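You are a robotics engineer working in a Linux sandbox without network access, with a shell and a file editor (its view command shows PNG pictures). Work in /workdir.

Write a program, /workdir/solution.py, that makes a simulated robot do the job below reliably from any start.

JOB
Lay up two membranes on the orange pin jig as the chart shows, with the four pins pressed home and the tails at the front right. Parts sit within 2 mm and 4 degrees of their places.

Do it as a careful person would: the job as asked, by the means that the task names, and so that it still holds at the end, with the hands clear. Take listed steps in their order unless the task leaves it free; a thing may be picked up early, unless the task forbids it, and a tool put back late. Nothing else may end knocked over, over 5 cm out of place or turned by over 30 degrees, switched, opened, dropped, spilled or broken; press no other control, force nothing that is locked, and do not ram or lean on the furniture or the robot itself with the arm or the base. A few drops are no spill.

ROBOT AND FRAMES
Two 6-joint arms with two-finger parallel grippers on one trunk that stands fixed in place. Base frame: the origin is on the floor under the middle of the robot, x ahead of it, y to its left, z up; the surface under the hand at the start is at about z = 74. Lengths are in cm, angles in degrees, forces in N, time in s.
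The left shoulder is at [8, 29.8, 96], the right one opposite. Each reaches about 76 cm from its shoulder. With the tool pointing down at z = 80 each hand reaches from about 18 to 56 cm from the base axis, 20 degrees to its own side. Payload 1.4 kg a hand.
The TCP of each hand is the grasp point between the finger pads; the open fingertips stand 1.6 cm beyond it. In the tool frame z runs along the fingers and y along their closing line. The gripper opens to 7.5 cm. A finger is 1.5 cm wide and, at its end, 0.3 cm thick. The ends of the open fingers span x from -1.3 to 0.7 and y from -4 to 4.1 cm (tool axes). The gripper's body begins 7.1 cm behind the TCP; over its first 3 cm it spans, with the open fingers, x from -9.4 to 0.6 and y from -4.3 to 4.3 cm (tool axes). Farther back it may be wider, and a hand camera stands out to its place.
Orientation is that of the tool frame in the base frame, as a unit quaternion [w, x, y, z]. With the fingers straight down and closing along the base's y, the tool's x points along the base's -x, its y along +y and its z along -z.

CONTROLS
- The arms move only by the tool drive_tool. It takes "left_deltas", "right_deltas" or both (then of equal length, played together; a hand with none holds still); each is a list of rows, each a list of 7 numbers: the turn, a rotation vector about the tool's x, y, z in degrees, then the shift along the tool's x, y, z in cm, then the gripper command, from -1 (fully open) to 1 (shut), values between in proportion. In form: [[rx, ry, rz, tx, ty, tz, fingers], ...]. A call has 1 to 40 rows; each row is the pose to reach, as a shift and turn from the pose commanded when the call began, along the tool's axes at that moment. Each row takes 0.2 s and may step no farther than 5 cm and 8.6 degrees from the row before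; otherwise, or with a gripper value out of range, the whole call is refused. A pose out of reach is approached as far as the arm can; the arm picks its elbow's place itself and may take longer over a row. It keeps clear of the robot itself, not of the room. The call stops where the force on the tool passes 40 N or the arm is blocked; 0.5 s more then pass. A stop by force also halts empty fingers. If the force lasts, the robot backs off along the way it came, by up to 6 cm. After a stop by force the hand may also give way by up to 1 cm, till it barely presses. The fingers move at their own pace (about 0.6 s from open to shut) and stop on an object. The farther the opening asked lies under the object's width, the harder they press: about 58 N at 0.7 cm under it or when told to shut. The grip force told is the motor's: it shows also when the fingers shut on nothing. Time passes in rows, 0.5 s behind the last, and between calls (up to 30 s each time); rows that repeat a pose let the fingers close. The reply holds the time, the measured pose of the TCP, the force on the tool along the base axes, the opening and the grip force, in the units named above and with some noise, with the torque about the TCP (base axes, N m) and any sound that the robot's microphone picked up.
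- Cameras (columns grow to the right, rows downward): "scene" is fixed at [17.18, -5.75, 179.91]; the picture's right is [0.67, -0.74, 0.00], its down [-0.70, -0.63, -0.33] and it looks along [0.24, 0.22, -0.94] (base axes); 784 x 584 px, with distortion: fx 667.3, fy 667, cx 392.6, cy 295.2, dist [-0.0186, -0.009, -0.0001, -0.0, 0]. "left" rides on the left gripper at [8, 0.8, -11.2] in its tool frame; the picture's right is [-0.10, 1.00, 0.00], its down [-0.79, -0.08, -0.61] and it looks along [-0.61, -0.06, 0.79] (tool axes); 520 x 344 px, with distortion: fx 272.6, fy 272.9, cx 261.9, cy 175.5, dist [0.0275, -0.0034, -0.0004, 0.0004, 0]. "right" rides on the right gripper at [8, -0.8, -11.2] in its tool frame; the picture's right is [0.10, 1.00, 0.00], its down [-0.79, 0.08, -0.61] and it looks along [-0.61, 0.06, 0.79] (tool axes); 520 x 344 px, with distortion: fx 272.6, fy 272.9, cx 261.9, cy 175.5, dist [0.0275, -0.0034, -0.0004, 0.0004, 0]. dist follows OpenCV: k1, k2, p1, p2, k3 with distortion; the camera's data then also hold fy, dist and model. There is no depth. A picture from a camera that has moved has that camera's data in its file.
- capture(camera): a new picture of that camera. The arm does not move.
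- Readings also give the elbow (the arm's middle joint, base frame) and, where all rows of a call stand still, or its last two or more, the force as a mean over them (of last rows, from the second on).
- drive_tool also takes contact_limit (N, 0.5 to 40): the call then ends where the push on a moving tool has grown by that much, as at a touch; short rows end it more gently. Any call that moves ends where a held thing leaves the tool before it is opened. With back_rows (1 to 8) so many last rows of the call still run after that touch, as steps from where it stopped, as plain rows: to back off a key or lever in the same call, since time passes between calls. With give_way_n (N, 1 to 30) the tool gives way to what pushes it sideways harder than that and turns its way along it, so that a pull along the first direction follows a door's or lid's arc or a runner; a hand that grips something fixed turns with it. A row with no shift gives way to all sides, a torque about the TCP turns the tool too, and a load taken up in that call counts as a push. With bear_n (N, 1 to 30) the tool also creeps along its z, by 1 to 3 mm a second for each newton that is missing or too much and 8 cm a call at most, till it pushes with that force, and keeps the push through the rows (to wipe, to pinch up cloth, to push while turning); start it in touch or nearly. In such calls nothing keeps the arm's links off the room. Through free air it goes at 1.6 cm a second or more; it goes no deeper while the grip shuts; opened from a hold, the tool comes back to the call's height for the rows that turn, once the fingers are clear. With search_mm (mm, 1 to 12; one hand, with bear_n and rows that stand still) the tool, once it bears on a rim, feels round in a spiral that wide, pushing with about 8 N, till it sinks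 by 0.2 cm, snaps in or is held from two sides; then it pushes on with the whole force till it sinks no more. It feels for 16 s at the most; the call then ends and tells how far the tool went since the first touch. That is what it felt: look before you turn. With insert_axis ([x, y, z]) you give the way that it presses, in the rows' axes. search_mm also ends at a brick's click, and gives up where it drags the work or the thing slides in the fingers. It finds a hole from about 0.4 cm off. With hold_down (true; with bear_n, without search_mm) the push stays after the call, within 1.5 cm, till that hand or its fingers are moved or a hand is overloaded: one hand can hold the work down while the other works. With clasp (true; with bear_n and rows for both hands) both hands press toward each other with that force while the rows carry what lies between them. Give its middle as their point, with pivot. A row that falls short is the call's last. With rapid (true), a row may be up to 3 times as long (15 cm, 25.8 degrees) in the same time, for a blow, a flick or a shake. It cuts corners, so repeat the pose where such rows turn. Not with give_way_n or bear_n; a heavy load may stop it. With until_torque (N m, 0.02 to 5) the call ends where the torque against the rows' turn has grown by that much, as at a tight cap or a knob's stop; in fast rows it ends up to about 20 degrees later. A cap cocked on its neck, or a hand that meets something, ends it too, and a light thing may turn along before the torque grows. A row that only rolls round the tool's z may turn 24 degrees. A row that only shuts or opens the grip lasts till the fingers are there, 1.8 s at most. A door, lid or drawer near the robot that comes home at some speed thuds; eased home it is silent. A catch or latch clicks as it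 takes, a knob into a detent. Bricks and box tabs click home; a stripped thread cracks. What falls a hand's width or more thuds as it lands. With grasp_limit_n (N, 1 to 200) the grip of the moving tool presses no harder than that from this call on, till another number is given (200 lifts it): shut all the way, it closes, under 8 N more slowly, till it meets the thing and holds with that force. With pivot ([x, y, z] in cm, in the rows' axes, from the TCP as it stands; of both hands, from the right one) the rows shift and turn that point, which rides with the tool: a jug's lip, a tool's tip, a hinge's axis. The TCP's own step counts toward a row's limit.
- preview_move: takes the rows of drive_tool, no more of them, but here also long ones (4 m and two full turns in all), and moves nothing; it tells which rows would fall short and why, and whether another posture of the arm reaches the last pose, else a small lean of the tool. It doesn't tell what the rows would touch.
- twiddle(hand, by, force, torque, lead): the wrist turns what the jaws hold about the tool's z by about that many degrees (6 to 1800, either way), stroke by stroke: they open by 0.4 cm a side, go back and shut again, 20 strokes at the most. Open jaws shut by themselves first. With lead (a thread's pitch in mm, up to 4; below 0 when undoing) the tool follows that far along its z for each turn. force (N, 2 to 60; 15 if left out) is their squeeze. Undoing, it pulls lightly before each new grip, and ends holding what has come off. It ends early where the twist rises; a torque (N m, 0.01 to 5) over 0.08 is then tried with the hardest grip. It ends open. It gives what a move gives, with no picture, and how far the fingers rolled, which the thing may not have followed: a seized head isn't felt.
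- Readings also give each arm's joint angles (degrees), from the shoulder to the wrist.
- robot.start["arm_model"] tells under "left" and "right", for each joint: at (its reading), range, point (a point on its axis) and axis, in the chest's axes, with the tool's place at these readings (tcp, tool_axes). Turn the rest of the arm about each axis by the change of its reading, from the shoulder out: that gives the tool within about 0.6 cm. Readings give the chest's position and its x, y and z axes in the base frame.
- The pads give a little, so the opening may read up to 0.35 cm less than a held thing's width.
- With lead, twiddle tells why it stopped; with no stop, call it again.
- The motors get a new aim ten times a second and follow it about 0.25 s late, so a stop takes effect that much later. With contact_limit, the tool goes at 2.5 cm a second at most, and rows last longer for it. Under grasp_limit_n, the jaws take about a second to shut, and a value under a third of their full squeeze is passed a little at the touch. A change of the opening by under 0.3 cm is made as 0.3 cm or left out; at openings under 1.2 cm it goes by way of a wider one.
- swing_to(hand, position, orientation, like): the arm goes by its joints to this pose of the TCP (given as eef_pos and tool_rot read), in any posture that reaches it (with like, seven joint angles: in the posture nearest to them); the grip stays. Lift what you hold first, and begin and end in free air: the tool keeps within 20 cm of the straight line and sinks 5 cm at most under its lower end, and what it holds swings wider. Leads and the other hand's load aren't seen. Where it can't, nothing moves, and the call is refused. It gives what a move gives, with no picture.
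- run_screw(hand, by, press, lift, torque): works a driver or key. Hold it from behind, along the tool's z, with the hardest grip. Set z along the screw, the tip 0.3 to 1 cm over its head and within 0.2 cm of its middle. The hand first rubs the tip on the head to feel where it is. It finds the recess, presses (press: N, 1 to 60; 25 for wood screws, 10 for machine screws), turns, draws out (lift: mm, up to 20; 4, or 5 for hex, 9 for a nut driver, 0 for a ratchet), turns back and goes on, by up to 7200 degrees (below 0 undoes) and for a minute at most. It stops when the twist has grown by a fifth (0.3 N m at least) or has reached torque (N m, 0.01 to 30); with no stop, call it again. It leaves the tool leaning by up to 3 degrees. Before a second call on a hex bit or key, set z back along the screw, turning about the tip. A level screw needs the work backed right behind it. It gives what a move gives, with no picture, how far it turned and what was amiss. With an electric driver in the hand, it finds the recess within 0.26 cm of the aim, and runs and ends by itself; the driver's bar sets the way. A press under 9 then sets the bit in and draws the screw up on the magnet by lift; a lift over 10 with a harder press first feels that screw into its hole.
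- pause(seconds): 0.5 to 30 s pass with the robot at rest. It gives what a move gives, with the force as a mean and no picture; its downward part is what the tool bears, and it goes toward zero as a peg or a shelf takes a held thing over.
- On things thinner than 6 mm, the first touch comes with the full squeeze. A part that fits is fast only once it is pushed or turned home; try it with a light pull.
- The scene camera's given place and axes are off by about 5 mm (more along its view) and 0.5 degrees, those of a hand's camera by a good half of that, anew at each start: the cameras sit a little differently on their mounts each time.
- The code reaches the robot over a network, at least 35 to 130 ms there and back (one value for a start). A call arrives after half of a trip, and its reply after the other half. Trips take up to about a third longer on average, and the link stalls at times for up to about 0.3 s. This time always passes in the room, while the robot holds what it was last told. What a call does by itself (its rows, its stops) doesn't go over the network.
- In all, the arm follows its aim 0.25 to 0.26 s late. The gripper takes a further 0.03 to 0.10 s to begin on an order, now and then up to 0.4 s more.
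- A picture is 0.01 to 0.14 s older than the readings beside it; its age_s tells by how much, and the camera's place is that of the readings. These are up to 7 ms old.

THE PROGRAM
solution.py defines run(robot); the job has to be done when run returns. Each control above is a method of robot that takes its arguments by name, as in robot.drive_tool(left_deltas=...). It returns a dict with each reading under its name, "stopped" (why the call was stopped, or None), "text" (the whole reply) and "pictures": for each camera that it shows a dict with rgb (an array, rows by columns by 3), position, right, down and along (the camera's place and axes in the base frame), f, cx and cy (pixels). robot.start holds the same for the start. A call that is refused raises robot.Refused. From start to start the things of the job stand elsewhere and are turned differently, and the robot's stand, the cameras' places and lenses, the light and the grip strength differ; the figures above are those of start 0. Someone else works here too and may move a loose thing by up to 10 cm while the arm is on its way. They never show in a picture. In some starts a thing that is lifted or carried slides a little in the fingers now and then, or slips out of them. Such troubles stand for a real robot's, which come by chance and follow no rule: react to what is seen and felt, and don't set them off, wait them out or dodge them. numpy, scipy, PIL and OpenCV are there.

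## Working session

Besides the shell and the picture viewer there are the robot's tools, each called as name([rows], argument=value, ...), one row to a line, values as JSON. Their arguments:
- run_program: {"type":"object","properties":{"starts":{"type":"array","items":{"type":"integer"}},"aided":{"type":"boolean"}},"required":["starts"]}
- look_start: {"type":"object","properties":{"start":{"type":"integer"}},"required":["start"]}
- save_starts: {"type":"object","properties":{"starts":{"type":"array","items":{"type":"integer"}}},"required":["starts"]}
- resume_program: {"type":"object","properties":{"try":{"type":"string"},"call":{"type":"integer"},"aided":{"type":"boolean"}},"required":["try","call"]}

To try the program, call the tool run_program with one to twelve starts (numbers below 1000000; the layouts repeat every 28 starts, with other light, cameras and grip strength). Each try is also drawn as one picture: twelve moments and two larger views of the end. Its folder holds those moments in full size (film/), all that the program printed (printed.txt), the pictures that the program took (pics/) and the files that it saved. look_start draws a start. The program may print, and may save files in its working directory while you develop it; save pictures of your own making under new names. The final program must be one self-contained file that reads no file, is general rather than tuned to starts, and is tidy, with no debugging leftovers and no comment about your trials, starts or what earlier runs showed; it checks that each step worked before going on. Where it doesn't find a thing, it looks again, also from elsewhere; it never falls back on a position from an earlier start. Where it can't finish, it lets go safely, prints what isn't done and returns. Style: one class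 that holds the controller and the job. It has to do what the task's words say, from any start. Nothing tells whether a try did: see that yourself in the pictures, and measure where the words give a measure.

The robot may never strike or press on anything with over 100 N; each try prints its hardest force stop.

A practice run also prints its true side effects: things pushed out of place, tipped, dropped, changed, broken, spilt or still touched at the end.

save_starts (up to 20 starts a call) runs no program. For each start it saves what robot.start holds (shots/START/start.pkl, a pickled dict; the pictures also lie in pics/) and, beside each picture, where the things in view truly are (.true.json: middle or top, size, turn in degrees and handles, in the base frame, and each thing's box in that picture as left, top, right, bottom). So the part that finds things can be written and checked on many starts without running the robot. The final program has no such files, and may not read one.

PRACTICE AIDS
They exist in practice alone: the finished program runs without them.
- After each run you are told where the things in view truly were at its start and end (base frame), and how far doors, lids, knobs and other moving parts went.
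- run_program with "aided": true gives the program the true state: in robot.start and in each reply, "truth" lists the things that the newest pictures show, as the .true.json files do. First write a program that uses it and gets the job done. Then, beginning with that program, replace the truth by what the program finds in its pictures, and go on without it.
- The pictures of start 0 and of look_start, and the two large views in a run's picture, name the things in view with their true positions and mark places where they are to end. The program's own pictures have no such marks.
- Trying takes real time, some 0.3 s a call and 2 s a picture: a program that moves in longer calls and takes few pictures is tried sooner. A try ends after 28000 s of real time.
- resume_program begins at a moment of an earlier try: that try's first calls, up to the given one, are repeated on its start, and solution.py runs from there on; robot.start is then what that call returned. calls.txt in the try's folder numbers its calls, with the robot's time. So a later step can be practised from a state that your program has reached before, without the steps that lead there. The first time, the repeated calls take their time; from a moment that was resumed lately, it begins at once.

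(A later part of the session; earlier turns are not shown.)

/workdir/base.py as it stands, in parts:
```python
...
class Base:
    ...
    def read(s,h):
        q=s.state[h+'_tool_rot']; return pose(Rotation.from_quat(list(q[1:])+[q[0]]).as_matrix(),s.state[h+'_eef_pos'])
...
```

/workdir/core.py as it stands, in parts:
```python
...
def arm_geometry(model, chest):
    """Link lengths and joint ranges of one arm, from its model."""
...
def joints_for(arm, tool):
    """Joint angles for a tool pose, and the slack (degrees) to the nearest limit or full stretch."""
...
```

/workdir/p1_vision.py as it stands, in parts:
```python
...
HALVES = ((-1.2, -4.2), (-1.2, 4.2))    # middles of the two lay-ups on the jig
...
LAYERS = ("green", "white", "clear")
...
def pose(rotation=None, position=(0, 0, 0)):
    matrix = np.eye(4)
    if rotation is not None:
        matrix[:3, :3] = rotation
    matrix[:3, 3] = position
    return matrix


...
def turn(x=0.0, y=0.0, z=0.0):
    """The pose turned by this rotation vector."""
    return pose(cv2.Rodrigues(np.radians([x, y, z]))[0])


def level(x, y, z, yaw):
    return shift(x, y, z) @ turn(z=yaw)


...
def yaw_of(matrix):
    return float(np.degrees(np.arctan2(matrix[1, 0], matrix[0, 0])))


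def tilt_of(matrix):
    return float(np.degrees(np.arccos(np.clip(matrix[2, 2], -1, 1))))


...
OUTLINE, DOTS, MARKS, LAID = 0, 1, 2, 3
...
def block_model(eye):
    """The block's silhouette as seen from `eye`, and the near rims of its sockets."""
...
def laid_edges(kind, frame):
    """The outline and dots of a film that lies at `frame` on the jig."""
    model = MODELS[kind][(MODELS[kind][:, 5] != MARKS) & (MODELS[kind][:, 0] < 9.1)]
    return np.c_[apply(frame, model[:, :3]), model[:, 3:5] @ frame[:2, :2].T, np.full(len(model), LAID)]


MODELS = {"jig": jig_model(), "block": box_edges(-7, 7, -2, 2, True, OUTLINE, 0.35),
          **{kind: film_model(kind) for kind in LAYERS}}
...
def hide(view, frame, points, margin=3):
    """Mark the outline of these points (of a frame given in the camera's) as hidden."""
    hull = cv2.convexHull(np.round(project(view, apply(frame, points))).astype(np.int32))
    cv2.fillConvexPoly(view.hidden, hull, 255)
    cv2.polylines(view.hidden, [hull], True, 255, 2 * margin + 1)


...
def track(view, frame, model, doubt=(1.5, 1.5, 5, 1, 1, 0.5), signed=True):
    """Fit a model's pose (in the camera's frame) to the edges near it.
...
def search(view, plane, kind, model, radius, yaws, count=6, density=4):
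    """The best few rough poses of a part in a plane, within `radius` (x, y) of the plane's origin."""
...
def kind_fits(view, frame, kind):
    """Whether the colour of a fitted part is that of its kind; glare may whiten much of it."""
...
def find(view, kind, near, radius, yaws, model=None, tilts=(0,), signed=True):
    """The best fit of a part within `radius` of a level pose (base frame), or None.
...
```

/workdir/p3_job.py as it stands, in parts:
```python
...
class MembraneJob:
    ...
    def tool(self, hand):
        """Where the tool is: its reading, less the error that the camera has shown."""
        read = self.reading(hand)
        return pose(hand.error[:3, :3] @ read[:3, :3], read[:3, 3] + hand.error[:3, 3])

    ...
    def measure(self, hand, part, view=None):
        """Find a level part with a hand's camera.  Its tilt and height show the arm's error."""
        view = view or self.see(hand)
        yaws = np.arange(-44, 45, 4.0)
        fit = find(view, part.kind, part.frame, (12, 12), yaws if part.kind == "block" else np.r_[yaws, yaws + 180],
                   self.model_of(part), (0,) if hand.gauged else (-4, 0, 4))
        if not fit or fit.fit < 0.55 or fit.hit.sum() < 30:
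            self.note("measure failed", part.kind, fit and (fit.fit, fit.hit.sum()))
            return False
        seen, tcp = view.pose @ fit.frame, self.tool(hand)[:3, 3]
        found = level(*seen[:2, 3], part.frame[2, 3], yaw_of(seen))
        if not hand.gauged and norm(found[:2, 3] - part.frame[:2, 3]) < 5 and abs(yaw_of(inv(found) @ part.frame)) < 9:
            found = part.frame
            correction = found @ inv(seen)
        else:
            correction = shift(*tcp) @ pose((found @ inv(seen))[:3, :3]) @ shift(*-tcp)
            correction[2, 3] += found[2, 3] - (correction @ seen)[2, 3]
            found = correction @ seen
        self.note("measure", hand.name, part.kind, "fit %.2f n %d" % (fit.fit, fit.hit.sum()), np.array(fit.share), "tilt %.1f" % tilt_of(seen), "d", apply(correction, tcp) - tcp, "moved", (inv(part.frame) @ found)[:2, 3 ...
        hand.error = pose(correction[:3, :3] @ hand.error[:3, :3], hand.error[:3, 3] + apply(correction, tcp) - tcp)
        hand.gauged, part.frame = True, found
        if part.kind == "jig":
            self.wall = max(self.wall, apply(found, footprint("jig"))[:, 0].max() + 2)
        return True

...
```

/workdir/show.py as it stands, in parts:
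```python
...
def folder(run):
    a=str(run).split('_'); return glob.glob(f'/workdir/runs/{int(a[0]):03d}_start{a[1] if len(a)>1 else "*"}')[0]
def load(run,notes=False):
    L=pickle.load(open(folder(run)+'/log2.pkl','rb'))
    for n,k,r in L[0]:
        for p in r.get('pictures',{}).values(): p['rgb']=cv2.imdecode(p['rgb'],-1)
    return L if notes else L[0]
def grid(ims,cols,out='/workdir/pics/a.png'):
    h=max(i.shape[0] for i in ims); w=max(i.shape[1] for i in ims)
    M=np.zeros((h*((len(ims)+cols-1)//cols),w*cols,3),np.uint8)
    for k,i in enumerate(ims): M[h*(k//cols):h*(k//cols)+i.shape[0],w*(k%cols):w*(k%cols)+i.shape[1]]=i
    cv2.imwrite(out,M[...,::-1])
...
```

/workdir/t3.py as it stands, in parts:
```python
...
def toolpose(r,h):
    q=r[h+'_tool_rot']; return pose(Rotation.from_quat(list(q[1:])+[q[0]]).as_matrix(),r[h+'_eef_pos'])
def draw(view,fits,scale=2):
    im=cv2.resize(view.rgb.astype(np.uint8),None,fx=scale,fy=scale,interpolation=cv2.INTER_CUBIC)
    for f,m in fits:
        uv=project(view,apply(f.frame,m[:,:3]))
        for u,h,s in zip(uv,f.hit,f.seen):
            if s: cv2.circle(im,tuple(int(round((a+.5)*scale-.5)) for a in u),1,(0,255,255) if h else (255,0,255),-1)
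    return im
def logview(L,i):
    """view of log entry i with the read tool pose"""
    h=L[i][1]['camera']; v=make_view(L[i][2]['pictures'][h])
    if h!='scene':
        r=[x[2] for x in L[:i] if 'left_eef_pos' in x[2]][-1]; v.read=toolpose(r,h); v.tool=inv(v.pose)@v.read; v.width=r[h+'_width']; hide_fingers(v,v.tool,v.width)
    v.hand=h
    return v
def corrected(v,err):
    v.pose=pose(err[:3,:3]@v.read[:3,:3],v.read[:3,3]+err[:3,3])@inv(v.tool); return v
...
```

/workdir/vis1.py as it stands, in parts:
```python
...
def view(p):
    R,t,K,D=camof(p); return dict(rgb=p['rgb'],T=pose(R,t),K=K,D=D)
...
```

View /workdir/pics/a.png

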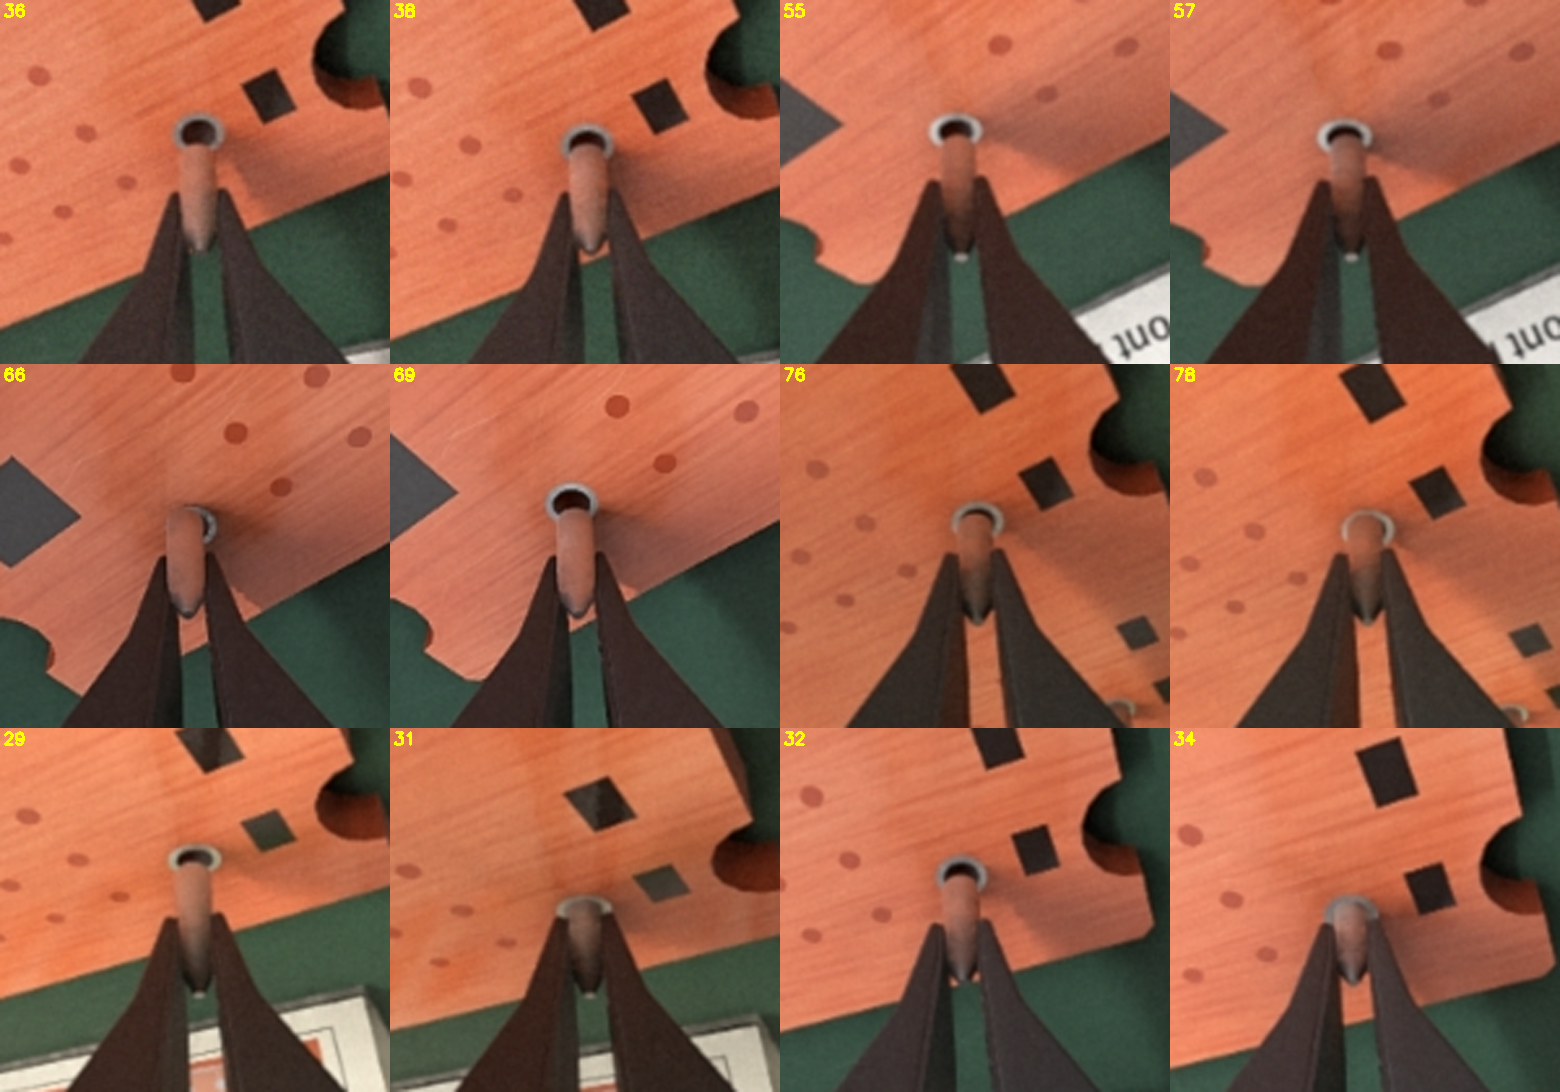

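```bash
cd /workdir; cat > t10.py <<'E'
from show import *
from t3 import *
def series(run):
    L=load(run); st=L[0][2]; chest=np.array(st['chest position']); out={}
    for h in ('left','right'):
        arm=arm_geometry(st['arm_model'][h],chest); C=toolpose(st,h); rows=[]
        for i,(n,k,r) in enumerate(L):
            if h+'_deltas' not in k: continue
            M=toolpose(r,h)
            if 'now the measured' in r['text']: C=M.copy(); tag='reset'
            elif 'bear_n' in k: tag='bear'; C=None
            else:
                tag=''
                if C is not None:
                    d=k[h+'_deltas'][-1]; C=C@pose(turn(*d[:3])[:3,:3],d[3:6])
            if C is None: continue
            q=np.array(r[h+'_joint angles'])[[0,1,3,4,5,6]]
            qm=joints_for(arm,M)[0]; qc=joints_for(arm,C)[0]
            rows.append((i,tag,qm,qc,C[:3,3]-M[:3,3],np.array(r[h+'_force']),q))
        out[h]=rows
    return out
if __name__=='__main__':
    o=series(sys.argv[1])[sys.argv[2]]
    for a,b in zip(o,o[1:int(sys.argv[3])]):
        print('%3d %5s'%b[:2],'dq',np.round(b[2]-a[2],1),'off',np.round(b[3]-b[2],2),b[4],b[5])
E
python3 t10.py 19_5 left 62
```

```text
  2       dq [-49.6  -4.    5.4  -1.8   0.4 -48.7] off [-0.07  0.06  0.08 -0.17 -0.16 -0.19] [ 0.04  0.02 -0.07] [-2.5 -2.8 -2.8]
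  9       dq [ 60.7  31.7 -23.5 -18.4  -0.1  32. ] off [ 0.1   0.08 -0.01  0.22  0.06  0.15] [-0.12 -0.01 -0.05] [-3.8  2.   0.4]
 11       dq [ 12.9 -17.9  39.2 -20.9  -0.3   0. ] off [ 0.   -0.22 -0.28  0.09  0.08  0.19] [ 0.14 -0.12  0.22] [ 5.4 -3.6 -1.3]
 13       dq [ 1.3  6.   3.2 -9.6  1.3  1.4] off [ 0.18  0.26 -0.27 -0.05  0.24  0.28] [ 0.07 -0.13 -0.04] [0.1 0.1 2.3]
 15       dq [-0.   3.2  2.9 -6.3 -0.2  0.1] off [-0.17  0.14  0.06 -0.56 -0.14 -0.57] [ 0.17 -0.03 -0.09] [-0.8 -0.3  2.7]
 17       dq [-0.4 -0.3  1.3 -1.7 -0.2 -1.3] off [-0.21  0.24 -0.45 -0.03 -0.35 -0.26] [ 0.22 -0.16  0.02] [ 1.9 -3.2 -1.2]
 19       dq [-0.5  0.1 -0.7  0.4 -0.6 -0.1] off [-0.12  0.29 -0.48  0.39 -0.33 -0.11] [ 0.06 -0.08  0.  ] [-4.3  2.6  1. ]
 21       dq [ 0.1  0.2 -0.4  0.6 -0.1  0.1] off [ 0.07  0.13 -0.11  0.2   0.01  0.1 ] [-0.06  0.   -0.03] [-0.9  0.1 -0.4]
 22       dq [ 0.  -0.2  0.4 -0.2 -0.  -0.1] off [ 0.02  0.28 -0.46  0.39  0.02  0.16] [ 0.05 -0.07 -0.  ] [ 0.5 -0.4  0.3]
 24       dq [-0.  -3.8 -1.7  5.4 -0.  -0. ] off [ 0.05  0.13 -0.5   0.58  0.02  0.2 ] [ 0.03 -0.07  0.1 ] [ 0.5 -0.6 -3. ]
 25       dq [ 0.2 -5.1 -3.7  8.9 -0.   0.1] off [-0.19  0.16 -0.46  0.42  0.03  0.1 ] [0.14 0.02 0.09] [ 0.3  0.2 -3.4]
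 26       dq [-24.1  14.7 -21.5   6.8  -0.3   1.1] off [ 0.02  0.44 -0.64  0.4   0.11  0.4 ] [ 0.12 -0.05 -0.02] [-3.8  1.1 -0.9]
 27       dq [ -2.3  13.2 -21.6   8.1  -0.2  -1.6] off [-0.05  0.81 -1.35  1.16 -0.13 -0.24] [ 0.08  0.   -0.03] [-6.3  1.6  0.4]
 29       dq [-0.1  3.7  1.9 -4.3 -0.1 -0.6] off [ 0.09  0.55 -0.47  0.14  0.17 -0.23] [ 0.07 -0.02 -0.21] [-3.5 -0.6  2.4]
 31       dq [-0.1  1.4  0.7 -2.1 -0.  -0.1] off [ 0.18  0.23  0.02 -0.38  0.36 -0.2 ] [ 0.07 -0.04 -0.18] [-0.8 -0.8  2. ]
 33 reset dq [ 0.1  1.2  1.4 -2.8  0.  -0.1] off [0. 0. 0. 0. 0. 0.] [0. 0. 0.] [-2.7  0.3  4.2]
 35       dq [ 0.  -0.1 -0.  -0.   0.   0. ] off [-0.    0.09  0.01  0.01 -0.01 -0.  ] [-0.04  0.01 -0.07] [ 1.1 -0.7  0.7]
 36       dq [-0.1 -2.2 -1.4  3.8 -0.  -0.1] off [ 0.07 -0.56 -0.67  1.22  0.01  0.05] [ 0.02 -0.06  0.69] [-1.2  0.5 -2.8]
 37       dq [ 0.1 -3.5 -3.7  7.2  0.   0.1] off [-0.04 -0.08 -1.12  1.19 -0.01 -0.04] [ 0.12 -0.    0.53] [ 3.5 -0.8 -1.1]
 38       dq [  2.1 -12.2  20.9  -8.2   0.2   1.8] off [ 0.13 -0.79 -0.09  0.34  0.26  0.47] [ 0.06 -0.07  0.54] [ 7.  -2.6 -1.2]
 39       dq [ 28.6 -11.2  14.8  -4.2   1.   -0.4] off [-0.02 -0.59 -0.18  0.35  0.31  0.14] [0.12 0.   0.4 ] [-0.2 -0.6  0.3]
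 41       dq [-0.4  4.5  4.6 -9.4 -0.  -0.1] off [-0.03 -0.1   0.09 -0.31  0.24  0.18] [ 0.12 -0.02  0.03] [-0.6  0.3  1.6]
 43       dq [-0.1  4.1  2.  -6.   0.1  0.1] off [ 0.01 -0.41  0.25 -0.42  0.08  0.04] [ 0.1  -0.08  0.15] [-0.4 -2.1  3.7]
 45       dq [ 0.  -0.1  0.4 -0.4  0.1  0.1] off [ 0.01 -0.35 -0.14  0.02  0.03 -0.06] [ 0.15 -0.14  0.24] [ 1.6 -1.1 -0.6]
 47       dq [-0.1 -3.5 -1.5  4.8 -0.1 -0.1] off [ 0.09 -0.53 -0.26  0.46  0.1   0.01] [ 0.08 -0.11  0.38] [ 1.2 -0.6 -2.2]
 48       dq [ 0.1 -5.1 -3.6  8.7 -0.  -0.1] off [ 0.04 -0.43 -0.36  0.47  0.11  0.11] [ 0.08 -0.09  0.37] [-0.4 -0.9 -3. ]
 49       dq [ -8.4  26.3 -43.   16.5   0.6   3.6] off [-0.25 -0.58  0.62  0.07 -0.04  0.13] [-0.08  0.29  0.18] [-6.9  5.1 -0.4]
 50       dq [ -4.7  15.8 -28.4  13.1  -0.8  -3.7] off [-0.1  -0.01 -0.55  0.63 -0.08 -0.3 ] [0.02 0.09 0.25] [-8.7  5.1 -0.5]
 52       dq [ 0.3  2.8  3.1 -5.2 -0.1 -0.3] off [ 0.08 -0.32  0.11 -0.19 -0.18 -0.35] [ 0.05 -0.14  0.23] [ 4.6 -3.1  1.4]
 54       dq [ 0.3  1.3  0.2 -1.5 -0.3 -0.1] off [ 0.08 -0.84  1.03 -0.94  0.06 -0.21] [ 0.1  -0.11  0.27] [-10.3   7.    1.2]
 56 reset dq [ 0.   0.9  1.8 -2.6  0.1  0. ] off [0. 0. 0. 0. 0. 0.] [0. 0. 0.] [-9.9  5.5  5.3]
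 58       dq [ 0.   0.2 -0.6  0.4  0.   0. ] off [-0.01 -0.17  0.59 -0.42 -0.   -0.01] [-0.05  0.04 -0.11] [ 1.9 -1.2  1.1]
 59       dq [-0.  -1.8 -1.6  3.5 -0.  -0. ] off [ 0.01 -0.02 -1.43  1.34  0.03  0.01] [ 0.09 -0.06  0.64] [-4.   2.8 -1.6]
 60       dq [ -0.    0.1 -10.    9.6  -0.1  -0. ] off [ 0.06 -0.34 -0.33  0.81  0.09  0.05] [-0.14  0.05  0.43] [-7.2  5.8 -0.7]
 61       dq [  4.  -17.6  34.  -15.6   0.4   3.4] off [ 0.13 -0.84 -0.04  0.52  0.44  0.68] [-0.04 -0.01  0.66] [ 7.9 -5.2 -1.7]
 62       dq [ 11.7 -23.1  35.1 -12.7   2.5  11.6] off [ 0.01 -0.4  -0.2   0.05  0.27  0.24] [ 0.16 -0.1   0.32] [ 4.4 -4.  -0.4]
 64       dq [-0.8  5.3  3.9 -9.3 -0.1 -0.1] off [ 0.06 -0.34  0.04 -0.13  0.02 -0.1 ] [ 0.06 -0.11  0.19] [-0.8 -0.7  3.4]
 66       dq [ 0.   3.5  1.3 -4.6 -0.3 -0.3] off [-0.12 -0.3   0.04  0.06 -0.34 -0.32] [ 0.03 -0.03  0.17] [-0.3  0.2  2.3]
 68       dq [-0.1  0.3 -0.2  0.  -0.3 -0.3] off [ 0.   -0.65  0.26  0.05 -0.08 -0.01] [-0.01 -0.02  0.3 ] [-0.4  0.7  1.9]
 70       dq [ 0.2 -3.2 -1.2  4.4  0.  -0.1] off [-0.17 -0.72 -0.14  0.51 -0.09  0.04] [ 0.11 -0.01  0.48] [ 0.3  0.1 -3.9]
 71       dq [-0.2 -4.4 -3.6  8.  -0.  -0. ] off [-0.03 -0.75 -0.19  0.6  -0.08  0.07] [ 0.01 -0.02  0.52] [ 0.4 -1.5 -2. ]
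 72       dq [-29.    0.9  -1.9   1.   -2.8 -14.3] off [ 0.23 -0.46 -0.07  0.37 -0.19 -0.19] [-0.08 -0.17  0.3 ] [-4.3  0.6 -0.6]
 74       dq [ 0.7  4.3  3.7 -8.1  0.6 -0.3] off [ 0.03 -0.42  0.    0.32 -0.11 -0.07] [-0.04 -0.04  0.26] [-0.3  0.5  2.5]
 76       dq [-0.3  1.5  0.9 -2.3 -0.  -0. ] off [ 0.13 -0.41 -0.15  0.39  0.08  0.05] [ 0.03 -0.08  0.3 ] [-4.8  1.4  1.4]
 78       dq [-0.2  0.3 -0.5  0.2 -0.  -0.1] off [ 0.16 -0.65  0.11  0.32  0.25  0.21] [-0.03 -0.04  0.36] [ 2.  -1.  -1.9]
 80 reset dq [-0.   2.2  0.3 -1.8  0.1 -0. ] off [0. 0. 0. 0. 0. 0.] [0. 0. 0.] [-0.9 -0.6  4.2]
 82       dq [ 0.1 -0.  -0.1  0.2  0.   0.1] off [-0.06  0.03  0.14 -0.18 -0.01 -0.06] [-0.02  0.05 -0.07] [-2.6  0.4  1.3]
 83       dq [-0.1 -3.5 -1.2  4.8 -0.  -0. ] off [-0.01 -0.26 -0.58  0.72  0.01 -0.03] [ 0.15 -0.04  0.37] [-0.6 -0.5 -2.9]
 84       dq [-0.2 -3.9 -3.6  7.4 -0.  -0.1] off [ 0.18 -0.36 -0.38  0.73  0.02  0.05] [-0.04 -0.11  0.37] [ 0.3 -0.4 -3.6]
 85       dq [ 18.9 -17.7  22.2  -4.9  -2.2 -12.8] off [ 0.18 -0.75  0.25  0.1  -0.04 -0.28] [-0.09 -0.03  0.25] [ 2.5 -1.5 -1. ]
 87       dq [ -0.8   5.7   6.8 -13.8  -1.3  -1.4] off [-0.18 -0.37  0.11 -0.1  -0.34 -0.67] [ 0.09 -0.02  0.13] [-2.3  1.4  2.4]
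 89       dq [ 0.2  3.8  1.4 -5.1  0.1  0. ] off [ 0.1  -0.18 -0.2   0.25  0.18 -0.12] [ 0.09 -0.05  0.14] [-0.8  1.6  3.2]
 91       dq [ 0.   0.1  0.  -0.  -0.   0. ] off [ 0.08 -0.31 -0.21  0.28  0.2  -0.14] [ 0.13 -0.06  0.2 ] [-0.9  1.   1.7]
 93       dq [ 0.  -4.1 -1.7  5.8 -0.  -0.1] off [ 0.08 -0.59 -0.25  0.61  0.22  0.01] [ 0.09 -0.03  0.35] [ 0.5  0.5 -3.6]
 94       dq [-0.2 -5.8 -3.7  9.4 -0.   0. ] off [ 0.25 -0.52 -0.5   0.77  0.24  0.04] [ 0.05 -0.12  0.42] [ 0.9  0.6 -2.8]
 95       dq [  1.3  31.5 -48.1  16.    2.5  13.9] off [ 0.26 -0.06 -0.38  0.23  0.4   0.5 ] [ 0.02 -0.17  0.2 ] [-6.2  4.3 -0.6]
 97       dq [ 0.5  3.3  3.5 -6.9  0.4  0.7] off [ 0.14  0.26 -0.73  0.52  0.23  0.4 ] [ 0.07 -0.15  0.1 ] [1.2 1.  2.6]
 99       dq [ 0.   1.7  0.1 -1.2 -0.   0.2] off [ 0.11 -0.07 -0.26  0.12  0.11  0.19] [ 0.05 -0.13  0.15] [ 1.1 -0.5  2. ]
101 reset dq [ 0.   1.7  0.6 -2.  -0.1  0. ] off [0. 0. 0. 0. 0. 0.] [0. 0. 0.] [-0.1  0.2  3.7]
103       dq [-0.  -0.1 -0.1  0.   0.  -0. ] off [ 0.01  0.06  0.06 -0.02 -0.04  0.01] [-0.05  0.02 -0.07] [-0.1 -0.2  1.3]
104       dq [-0.  -2.7 -1.   3.8 -0.  -0. ] off [ 0.04 -0.17 -1.02  1.19  0.01  0.04] [ 0.1  -0.12  0.54] [ 0.4 -0.4 -3. ]
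```

```bash
cd /workdir; for s in 0 1 3 4 5 6 7 9; do echo == $s; grep -E "pin plan|[0-9] pin \[|over bush|pressed" runs/019_start$s/out.txt | awk '{printf "%s | ", $0} /pressed/{print ""}' | cut -c1-230; echo; done; grep -h "laid" runs/019_start*/out.txt
```

```text
== 0
10 pin plan 1 0 left 10 -5.1 82 -0.4 | 20 pin [0.16 0.02 3.07] 0.65 | 31 over bush [-0.07  0.02  0.14] | 33 pressed True [ 0.08  0.03 -1.1 ] | 
35 pin plan 1 1 left 20 -1.7 74 0.8 | 45 pin [0.45 0.06 2.98] 0.65 | 56 over bush [-0.07  0.02  0.27] | 58 pressed True [ 0.01  0.05 -1.01] | 
60 pin plan 0 0 left 10 1.7 83 -0.2 | 70 pin [0.33 0.1  2.96] 0.65 | 78 over bush [ 0.02 -0.1   0.46] | 80 pressed True [ 0.01 -0.08 -1.04] | 
82 pin plan 0 1 left 10 5.1 92 -0.1 | 91 pin [ 0.2  -0.02  2.96] 0.65 | 105 over bush [-0.05 -0.03  0.43] | 107 pressed True [ 0.02 -0.12 -0.91] | 

== 1
12 pin plan 1 0 left 28 -5.1 88 1.7 | 20 pin [0.83 0.27 2.83] 0.64 | 29 over bush [-0.01 -0.11  0.28] | 31 pressed True [ 0.05  0.1  -1.1 ] | 
33 pin plan 1 1 right 28 5.1 90 2.3 | 44 pin [0.79 0.32 2.91] 0.66 | 53 over bush [ 0.06 -0.    0.48] | 55 pressed True [-0.08  0.08 -1.06] | 
57 pin plan 0 0 left 10 -1.7 85 0.4 | 68 pin [0.28 0.34 2.96] 0.64 | 76 over bush [-0.03 -0.08  0.22] | 78 pressed False [-0.02 -0.09 -0.06] | 

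== 3
13 pin plan 1 0 left 10 -1.7 50 0.1 | 26 pin [ 0.42 -0.11  3.23] 0.65 | 35 over bush [-0.03  0.03  0.3 ] | 37 pressed True [ 0.13 -0.09 -1.01] | 
39 pin plan 1 1 left 10 1.7 44 0.2 | 51 pin [0.4  0.09 3.25] 0.65 | 67 over bush [-0.03  0.06  0.37] | 69 pressed False [ 0.08  0.4  -0.08] | 

== 4
24 pin plan 1 0 left 10 1.7 -172 0.8 | 32 pin [ 0.23 -0.11  3.01] 0.65 | 43 over bush [ 0.06 -0.02  0.29] | 45 pressed True [ 0.08 -0.04 -0.96] | 
47 pin plan 1 1 left 10 -1.7 -178 0.8 | 57 pin [ 0.13 -0.14  2.99] 0.65 | 68 over bush [ 0.1  -0.01  0.29] | 70 pressed True [ 0.08 -0.01 -1.01] | 
72 pin plan 0 0 left 10 -5.1 -181 0.8 | 82 pin [ 0.31 -0.06  3.08] 0.65 | 90 over bush [-0.09 -0.02  0.45] | 92 pressed True [-0.    0.04 -1.05] | 
94 pin plan 0 1 left 10 5.1 -183 1.0 | 103 pin [0.11 0.01 3.09] 0.66 | 113 over bush [-0.04 -0.06  0.22] | 115 pressed True [-0.07  0.03 -0.97] | 

== 5
10 pin plan 1 0 left 10 1.7 -137 0.2 | 23 pin [ 0.27 -0.08  3.08] 0.65 | 32 over bush [-0.01 -0.01  0.36] | 34 pressed True [ 0.06  0.01 -1.05] | 
36 pin plan 1 1 left 10 -1.7 -141 0.3 | 46 pin [ 0.11 -0.17  2.91] 0.65 | 55 over bush [ 0.05 -0.05  0.35] | 57 pressed True [ 0.07 -0.08 -1.05] | 
59 pin plan 0 0 left 10 -5.1 -130 0.3 | 69 pin [ 0.32 -0.04  2.94] 0.65 | 79 over bush [0.06 0.06 0.32] | 81 pressed True [-0.03  0.02 -1.03] | 
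83 pin plan 0 1 left 10 5.1 -148 0.5 | 92 pin [ 0.17 -0.04  3.04] 0.65 | 100 over bush [-0.01 -0.    0.33] | 102 pressed True [-0.   -0.01 -1.01] | 

== 6
25 pin plan 1 0 left 10 1.7 -133 0.3 | 33 pin [0.14 0.02 2.95] 0.66 | 42 over bush [-0.02  0.    0.4 ] | 44 pressed True [-0.02  0.01 -1.13] | 
46 pin plan 1 1 left 10 -1.7 -139 0.4 | 56 pin [0.25 0.01 3.02] 0.65 | 65 over bush [-0.05 -0.05  0.36] | 67 pressed True [-0.05 -0.04 -1.08] | 
69 pin plan 0 0 left 10 -5.1 -145 0.5 | 75 pin plan 0 0 left 10 5.1 -133 0.4 | 78 pin plan 0 0 left 10 -5.1 -143 0.5 | 89 pin plan 0 0 left 10 -5.1 -145 0.5 | 91 pin plan 0 0 left 10 5.1 -133 0.4 | 93 pin plan 0 0 left 10 -5.1 -14

== 7
11 pin plan 1 0 left 10 -5.1 93 -0.3 | 13 pin plan 1 0 left 10 -5.1 85 -0.2 | 23 pin [ 0.28 -0.15  2.95] 0.64 | 32 over bush [-0.06  0.03  0.43] | 34 pressed True [ 0.02  0.13 -1.09] | 
36 pin plan 1 1 left 20 -1.7 79 0.9 | 46 pin [ 0.61 -0.16  3.04] 0.64 | 55 over bush [-0.05 -0.01  0.52] | 57 pressed False [ 0.09  0.25 -0.03] | 

== 9
17 pin plan 1 0 left 10 5.1 -99 -0.0 | 19 pin plan 1 0 left 10 1.7 -89 0.0 | 27 pin [0.44 0.27 2.93] 0.65 | 36 over bush [0.04 0.03 0.66] | 38 pressed False [ 0.07  0.28 -0.04] | 

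137 laid green fit 0.95 [0.98 1.   0.44 0.  ] [ 0.01 -0.02  0.01] [ 0.69 -0.8   0.18]
139 laid green fit 0.96 [0.98 1.   0.56 0.  ] [ 0.01 -0.01  0.02] [ 0.15 -0.48  0.02]
163 laid green fit 0.95 [0.94 1.   0.62 0.  ] [0.04 0.01 0.04] [-0.1  -0.36 -0.24]
190 laid white fit 0.92 [0.98 0.9  0.81 0.  ] [0.02 0.01 0.1 ] [-0.06 -0.45  0.12]
212 laid white fit 0.93 [1.   0.91 0.81 0.  ] [ 0.01  0.01 -0.02] [0.89 0.22 0.04]
235 laid clear fit 0.74 [0.97 0.64 0.75 0.  ] [-0.09  0.01  0.03] [-0.53 -0.83 -0.  ]
263 laid clear fit 0.63 [0.97 0.4  0.81 0.  ] [-0.2  -0.01  0.02] [ 1.01 -0.27  0.06]
132 laid green fit 0.97 [0.98 1.   0.69 0.  ] [-0.06  0.01 -0.11] [ 0.19 -0.04 -0.38]
```

```bash
cd /workdir; cat > t11.py <<'E'
from show import *
from t3 import *
def state(N,i):
    """notes entry just before call i"""
    return [n for n in N if n[0]<i][-1]
def view_at(L,N,i):
    v=logview(L,i); n=state(N,i)
    if v.hand!='scene': corrected(v,n[2][v.hand=='right'][0])
    return v,n
def truthof(L,i,name):
    return [t for t in L[i][2].get('truth',[]) if t['name']==name]
if __name__=='__main__':
    L,N=load('19_6',True); ims=[]
    for i in (73,75,95):
        v,n=view_at(L,N,i); fr=dict(n[3])['block']; print(i,fr[:3,3],yaw_of(fr))
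        for sc,f in search(v,inv(v.pose)@fr,'block',MODELS['block'],(12,12),np.arange(-44,45,4.)):
            m=block_model(inv(f)[:3,3]); t=track(v,f,m,(1.2,1.2,8,2,2,.5))
            print('  %.2f'%sc,(v.pose@f)[:3,3],t and ((v.pose@t.frame)[:3,3],round(t.fit,2),round(t.score),t.hit.sum(),kind_fits(v,t.frame,'block')))
        f=inv(v.pose)@level(27.8,12.6,75.2,-98); m=block_model(inv(f)[:3,3]); t=track(v,f,m,(1.2,1.2,8,2,2,.5))
        ims.append(draw(v,[(t,m)],3)[:450,500:1200])
        t=find(v,'block',fr,(12,12),np.arange(-44,45,4.)); m=block_model(inv(t.frame)[:3,3])
        if len(m)==len(t.hit): ims.append(draw(v,[(t,m)],3)[:450,500:1200])
    grid(ims,2)
E
python3 t11.py
```

```text
73 [25.8  13.96 75.2 ] 82.58193768309279
  0.49 [25.77 13.71 75.2 ] (array([26.14, 13.49, 74.32]), np.float64(0.76), 40, np.int64(52), np.True_)
  0.42 [25.22  9.5  75.2 ] (array([25.57,  9.09, 74.37]), np.float64(0.56), 17, np.int64(55), np.True_)
  0.39 [25.38 10.74 75.2 ] (array([25.7 , 10.14, 74.38]), np.float64(0.64), 38, np.int64(60), np.True_)
  0.39 [25.06  8.26 75.2 ] (array([25.38,  7.57, 74.35]), np.float64(0.47), -1, np.int64(51), np.True_)
  0.39 [25.58 12.22 75.2 ] (array([26.  , 12.29, 74.32]), np.float64(0.64), 20, np.int64(51), np.True_)
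  0.38 [24.87  6.77 75.2 ] (array([25.27,  6.76, 74.38]), np.float64(0.5), 14, np.int64(56), np.True_)
75 [25.8  13.96 75.2 ] 82.58193768309279
  0.51 [25.77 13.71 75.2 ] (array([25.82, 13.89, 75.2 ]), np.float64(1.0), 85, np.int64(72), np.True_)
  0.45 [25.26  9.74 75.2 ] (array([25.26,  9.61, 75.23]), np.float64(0.46), -1, np.int64(42), np.True_)
  0.44 [25.42 10.98 75.2 ] (array([25.38, 10.52, 75.23]), np.float64(0.75), 61, np.int64(63), np.True_)
  0.44 [25.58 12.22 75.2 ] (array([25.64, 12.06, 75.11]), np.float64(0.49), 1, np.int64(41), np.True_)
  0.44 [25.06  8.26 75.2 ] (array([25.08,  7.99, 75.16]), np.float64(0.44), 5, np.int64(44), np.True_)
  0.37 [24.9   7.02 75.2 ] (array([24.95,  7.14, 75.24]), np.float64(0.52), 30, np.int64(50), np.True_)
95 [25.81 14.02 75.2 ] 82.46107296046435
  0.47 [25.77 13.77 75.2 ] (array([26.11, 13.59, 74.38]), np.float64(0.72), 33, np.int64(47), np.True_)
  0.42 [25.22  9.56 75.2 ] (array([25.54,  9.07, 74.33]), np.float64(0.58), 20, np.int64(56), np.True_)
  0.41 [25.05  8.32 75.2 ] (array([25.36,  7.66, 74.32]), np.float64(0.58), 26, np.int64(61), np.True_)
  0.40 [24.82  6.59 75.2 ] (array([25.23,  6.84, 74.4 ]), np.float64(0.51), 14, np.int64(56), np.True_)
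  0.39 [25.38 10.8  75.2 ] (array([25.67, 10.22, 74.38]), np.float64(0.64), 34, np.int64(58), np.True_)
  0.38 [25.54 12.04 75.2 ] (array([25.8 , 11.05, 74.35]), np.float64(0.6), 23, np.int64(52), np.True_)
```

View /workdir/pics/a.png

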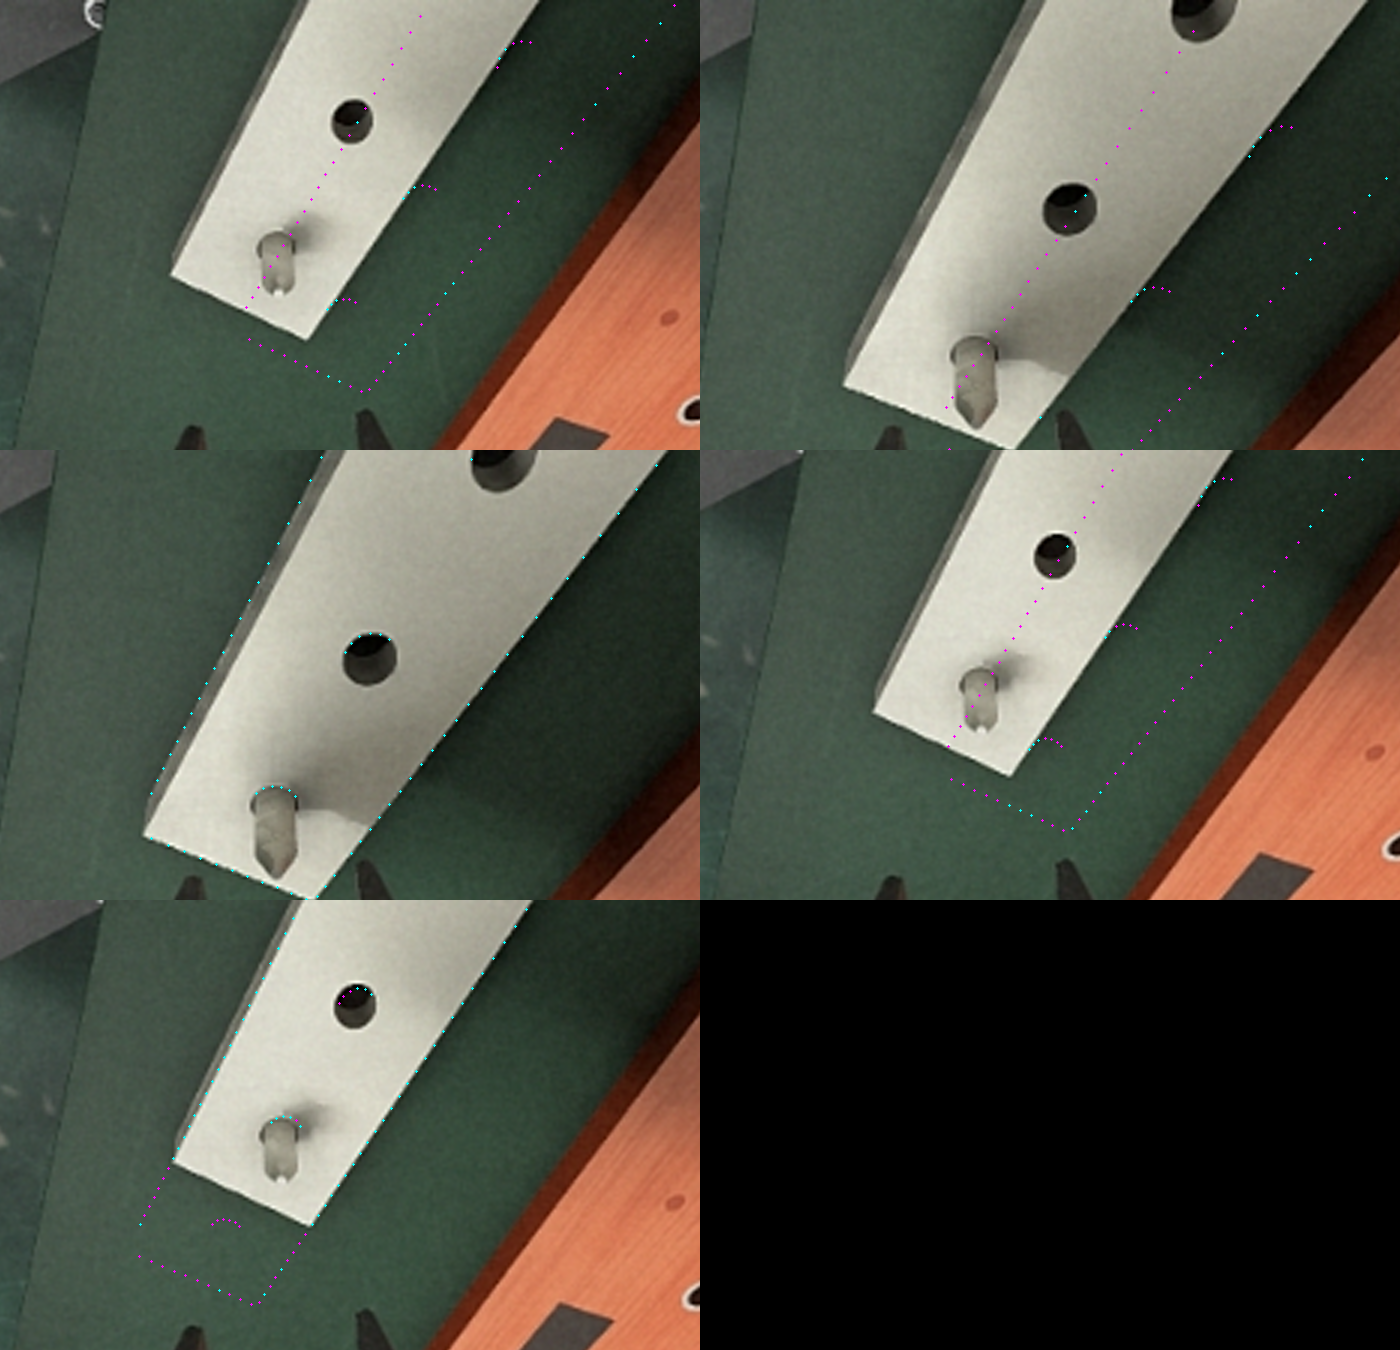

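```bash
cd /workdir; cat > bench.py <<'E'
"""replay every logged measure call"""
from show import *
from t3 import *
import glob,re
def stack_model(kind,stacks):
    model=MODELS[kind]
    for (x,y),stack in zip(HALVES,stacks if kind=='jig' else ()):
        if stack:
            covered=(abs(model[:,1]-y)<3.0)&(model[:,0]-x>-9.1)&(model[:,5]!=OUTLINE); top=min(len(stack),2)-1
            model=np.vstack([model[~covered],laid_edges(LAYERS[top],stack[top])])
    return model
def cases(run,kinds=None):
    L,N=load(run,True); lines=[l.split() for l in open(folder(run)+'/out.txt') if re.match(r'\d+ ',l)]
    lines=[l for l in lines]
    assert len(lines)==len(N),(len(lines),len(N))
    seen=set()
    for n,l in zip(N,lines):
        if n[1] not in('measure','measure failed'): continue
        i=n[0]; kind=l[3]; v=logview(L,i); first=v.hand not in seen; seen.add(v.hand)
        if kinds and kind not in kinds: continue
        err,ld=n[2][v.hand=='right']; corrected(v,err)
        if ld and ld[0]!='pin': hide(v,v.tool@ld[1],MODELS[ld[0]][:,:3])
        tcp=v.read[:3,3]; fr=min((f for k,f in n[3] if k==kind),key=lambda f:norm(f[:2,3]-tcp[:2]))
        yield SimpleNamespace(run=run,i=i,kind=kind,view=v,near=fr,model=stack_model(kind,n[4]),first=first,old=l)
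def runs(n): return [f.split('/')[-1].replace('start','').lstrip('0') for f in sorted(glob.glob(f'/workdir/runs/{n:03d}_start*'))]
if __name__=='__main__':
    kinds=sys.argv[2].split(','); R=[r for n in sys.argv[1].split(',') for r in runs(int(n))]; F=[]; t0=time.time()
    for run in R:
        for c in cases(run,kinds):
            yaws=np.arange(-44,45,4.)
            f=find(c.view,c.kind,c.near,(12,12),yaws if c.kind=='block' else np.r_[yaws,yaws+180],c.model,(-4,0,4) if c.first else (0,))
            F.append(f.fit if f else 0)
            if not f: print(run,c.i,c.kind,None); continue
            W=c.view.pose@f.frame; d=inv(c.near)@W
            if f.fit<float(sys.argv[3]) or norm(d[:2,3])>2.5: print(run,c.i,c.kind,'fit %.2f n %d'%(f.fit,f.hit.sum()),np.array(f.share),d[:3,3],'tilt %.1f'%tilt_of(W),'old',c.old[5])
    print(len(F),np.percentile(F,[0,5,25,50]),'%.2fs'%((time.time()-t0)/len(F)))
E
python3 bench.py 19 block 0.87
```

```text
19_1 42 block fit 0.85 n 98 [0.91 0.   0.64 0.  ] [-0.09 -0.   -0.05] tilt 0.2 old 0.85
19_4 30 block fit 0.82 n 64 [0.96 0.   0.5  0.  ] [ 0.06 -0.07  0.05] tilt 0.3 old 0.82
19_5 12 block fit 0.86 n 96 [1.   0.   0.38 0.  ] [-0.32  0.29  0.03] tilt 1.2 old 0.86
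19_6 73 block fit 0.76 n 52 [0.82 0.   0.5  0.  ] [-0.42 -0.4  -0.88] tilt 1.6 old 0.76
19_6 75 block fit 0.72 n 62 [0.75 0.   0.6  0.  ] [-3.5  -0.15 -0.02] tilt 0.5 old 0.72
19_6 78 block fit 0.69 n 76 [0.8  0.   0.32 0.  ] [ 3.77 -0.    0.01] tilt 4.4 old 0.69
19_6 80 block fit 0.86 n 60 [0.91 0.   0.62 0.  ] [-0.38 -0.    0.09] tilt 0.8 old 0.86
19_6 82 block fit 0.77 n 61 [0.85 0.   0.5  0.  ] [-0.56 -0.08  0.12] tilt 1.0 old 0.77
19_6 84 block fit 0.80 n 60 [0.91 0.   0.47 0.  ] [-0.1  -0.13 -0.02] tilt 2.8 old 0.80
19_6 91 block fit 0.65 n 61 [0.68 0.   0.53 0.  ] [-3.57 -0.36 -0.98] tilt 0.2 old 0.65
19_6 93 block fit 0.99 n 111 [1.   0.   0.96 0.  ] [3.82 0.41 0.86] tilt 0.6 old 0.99
19_6 95 block fit 0.64 n 58 [0.68 0.   0.44 0.  ] [-3.79 -0.36 -0.82] tilt 0.8 old 0.64
19_7 13 block fit 0.95 n 121 [1.   0.   0.76 0.  ] [ 3.51 -0.55 -0.21] tilt 1.1 old 0.95
19_9 19 block fit 0.91 n 117 [0.92 0.   0.88 0.  ] [-3.    0.81 -0.33] tilt 0.2 old 0.91
108 [0.64 0.78 0.91 0.96] 0.10s
```

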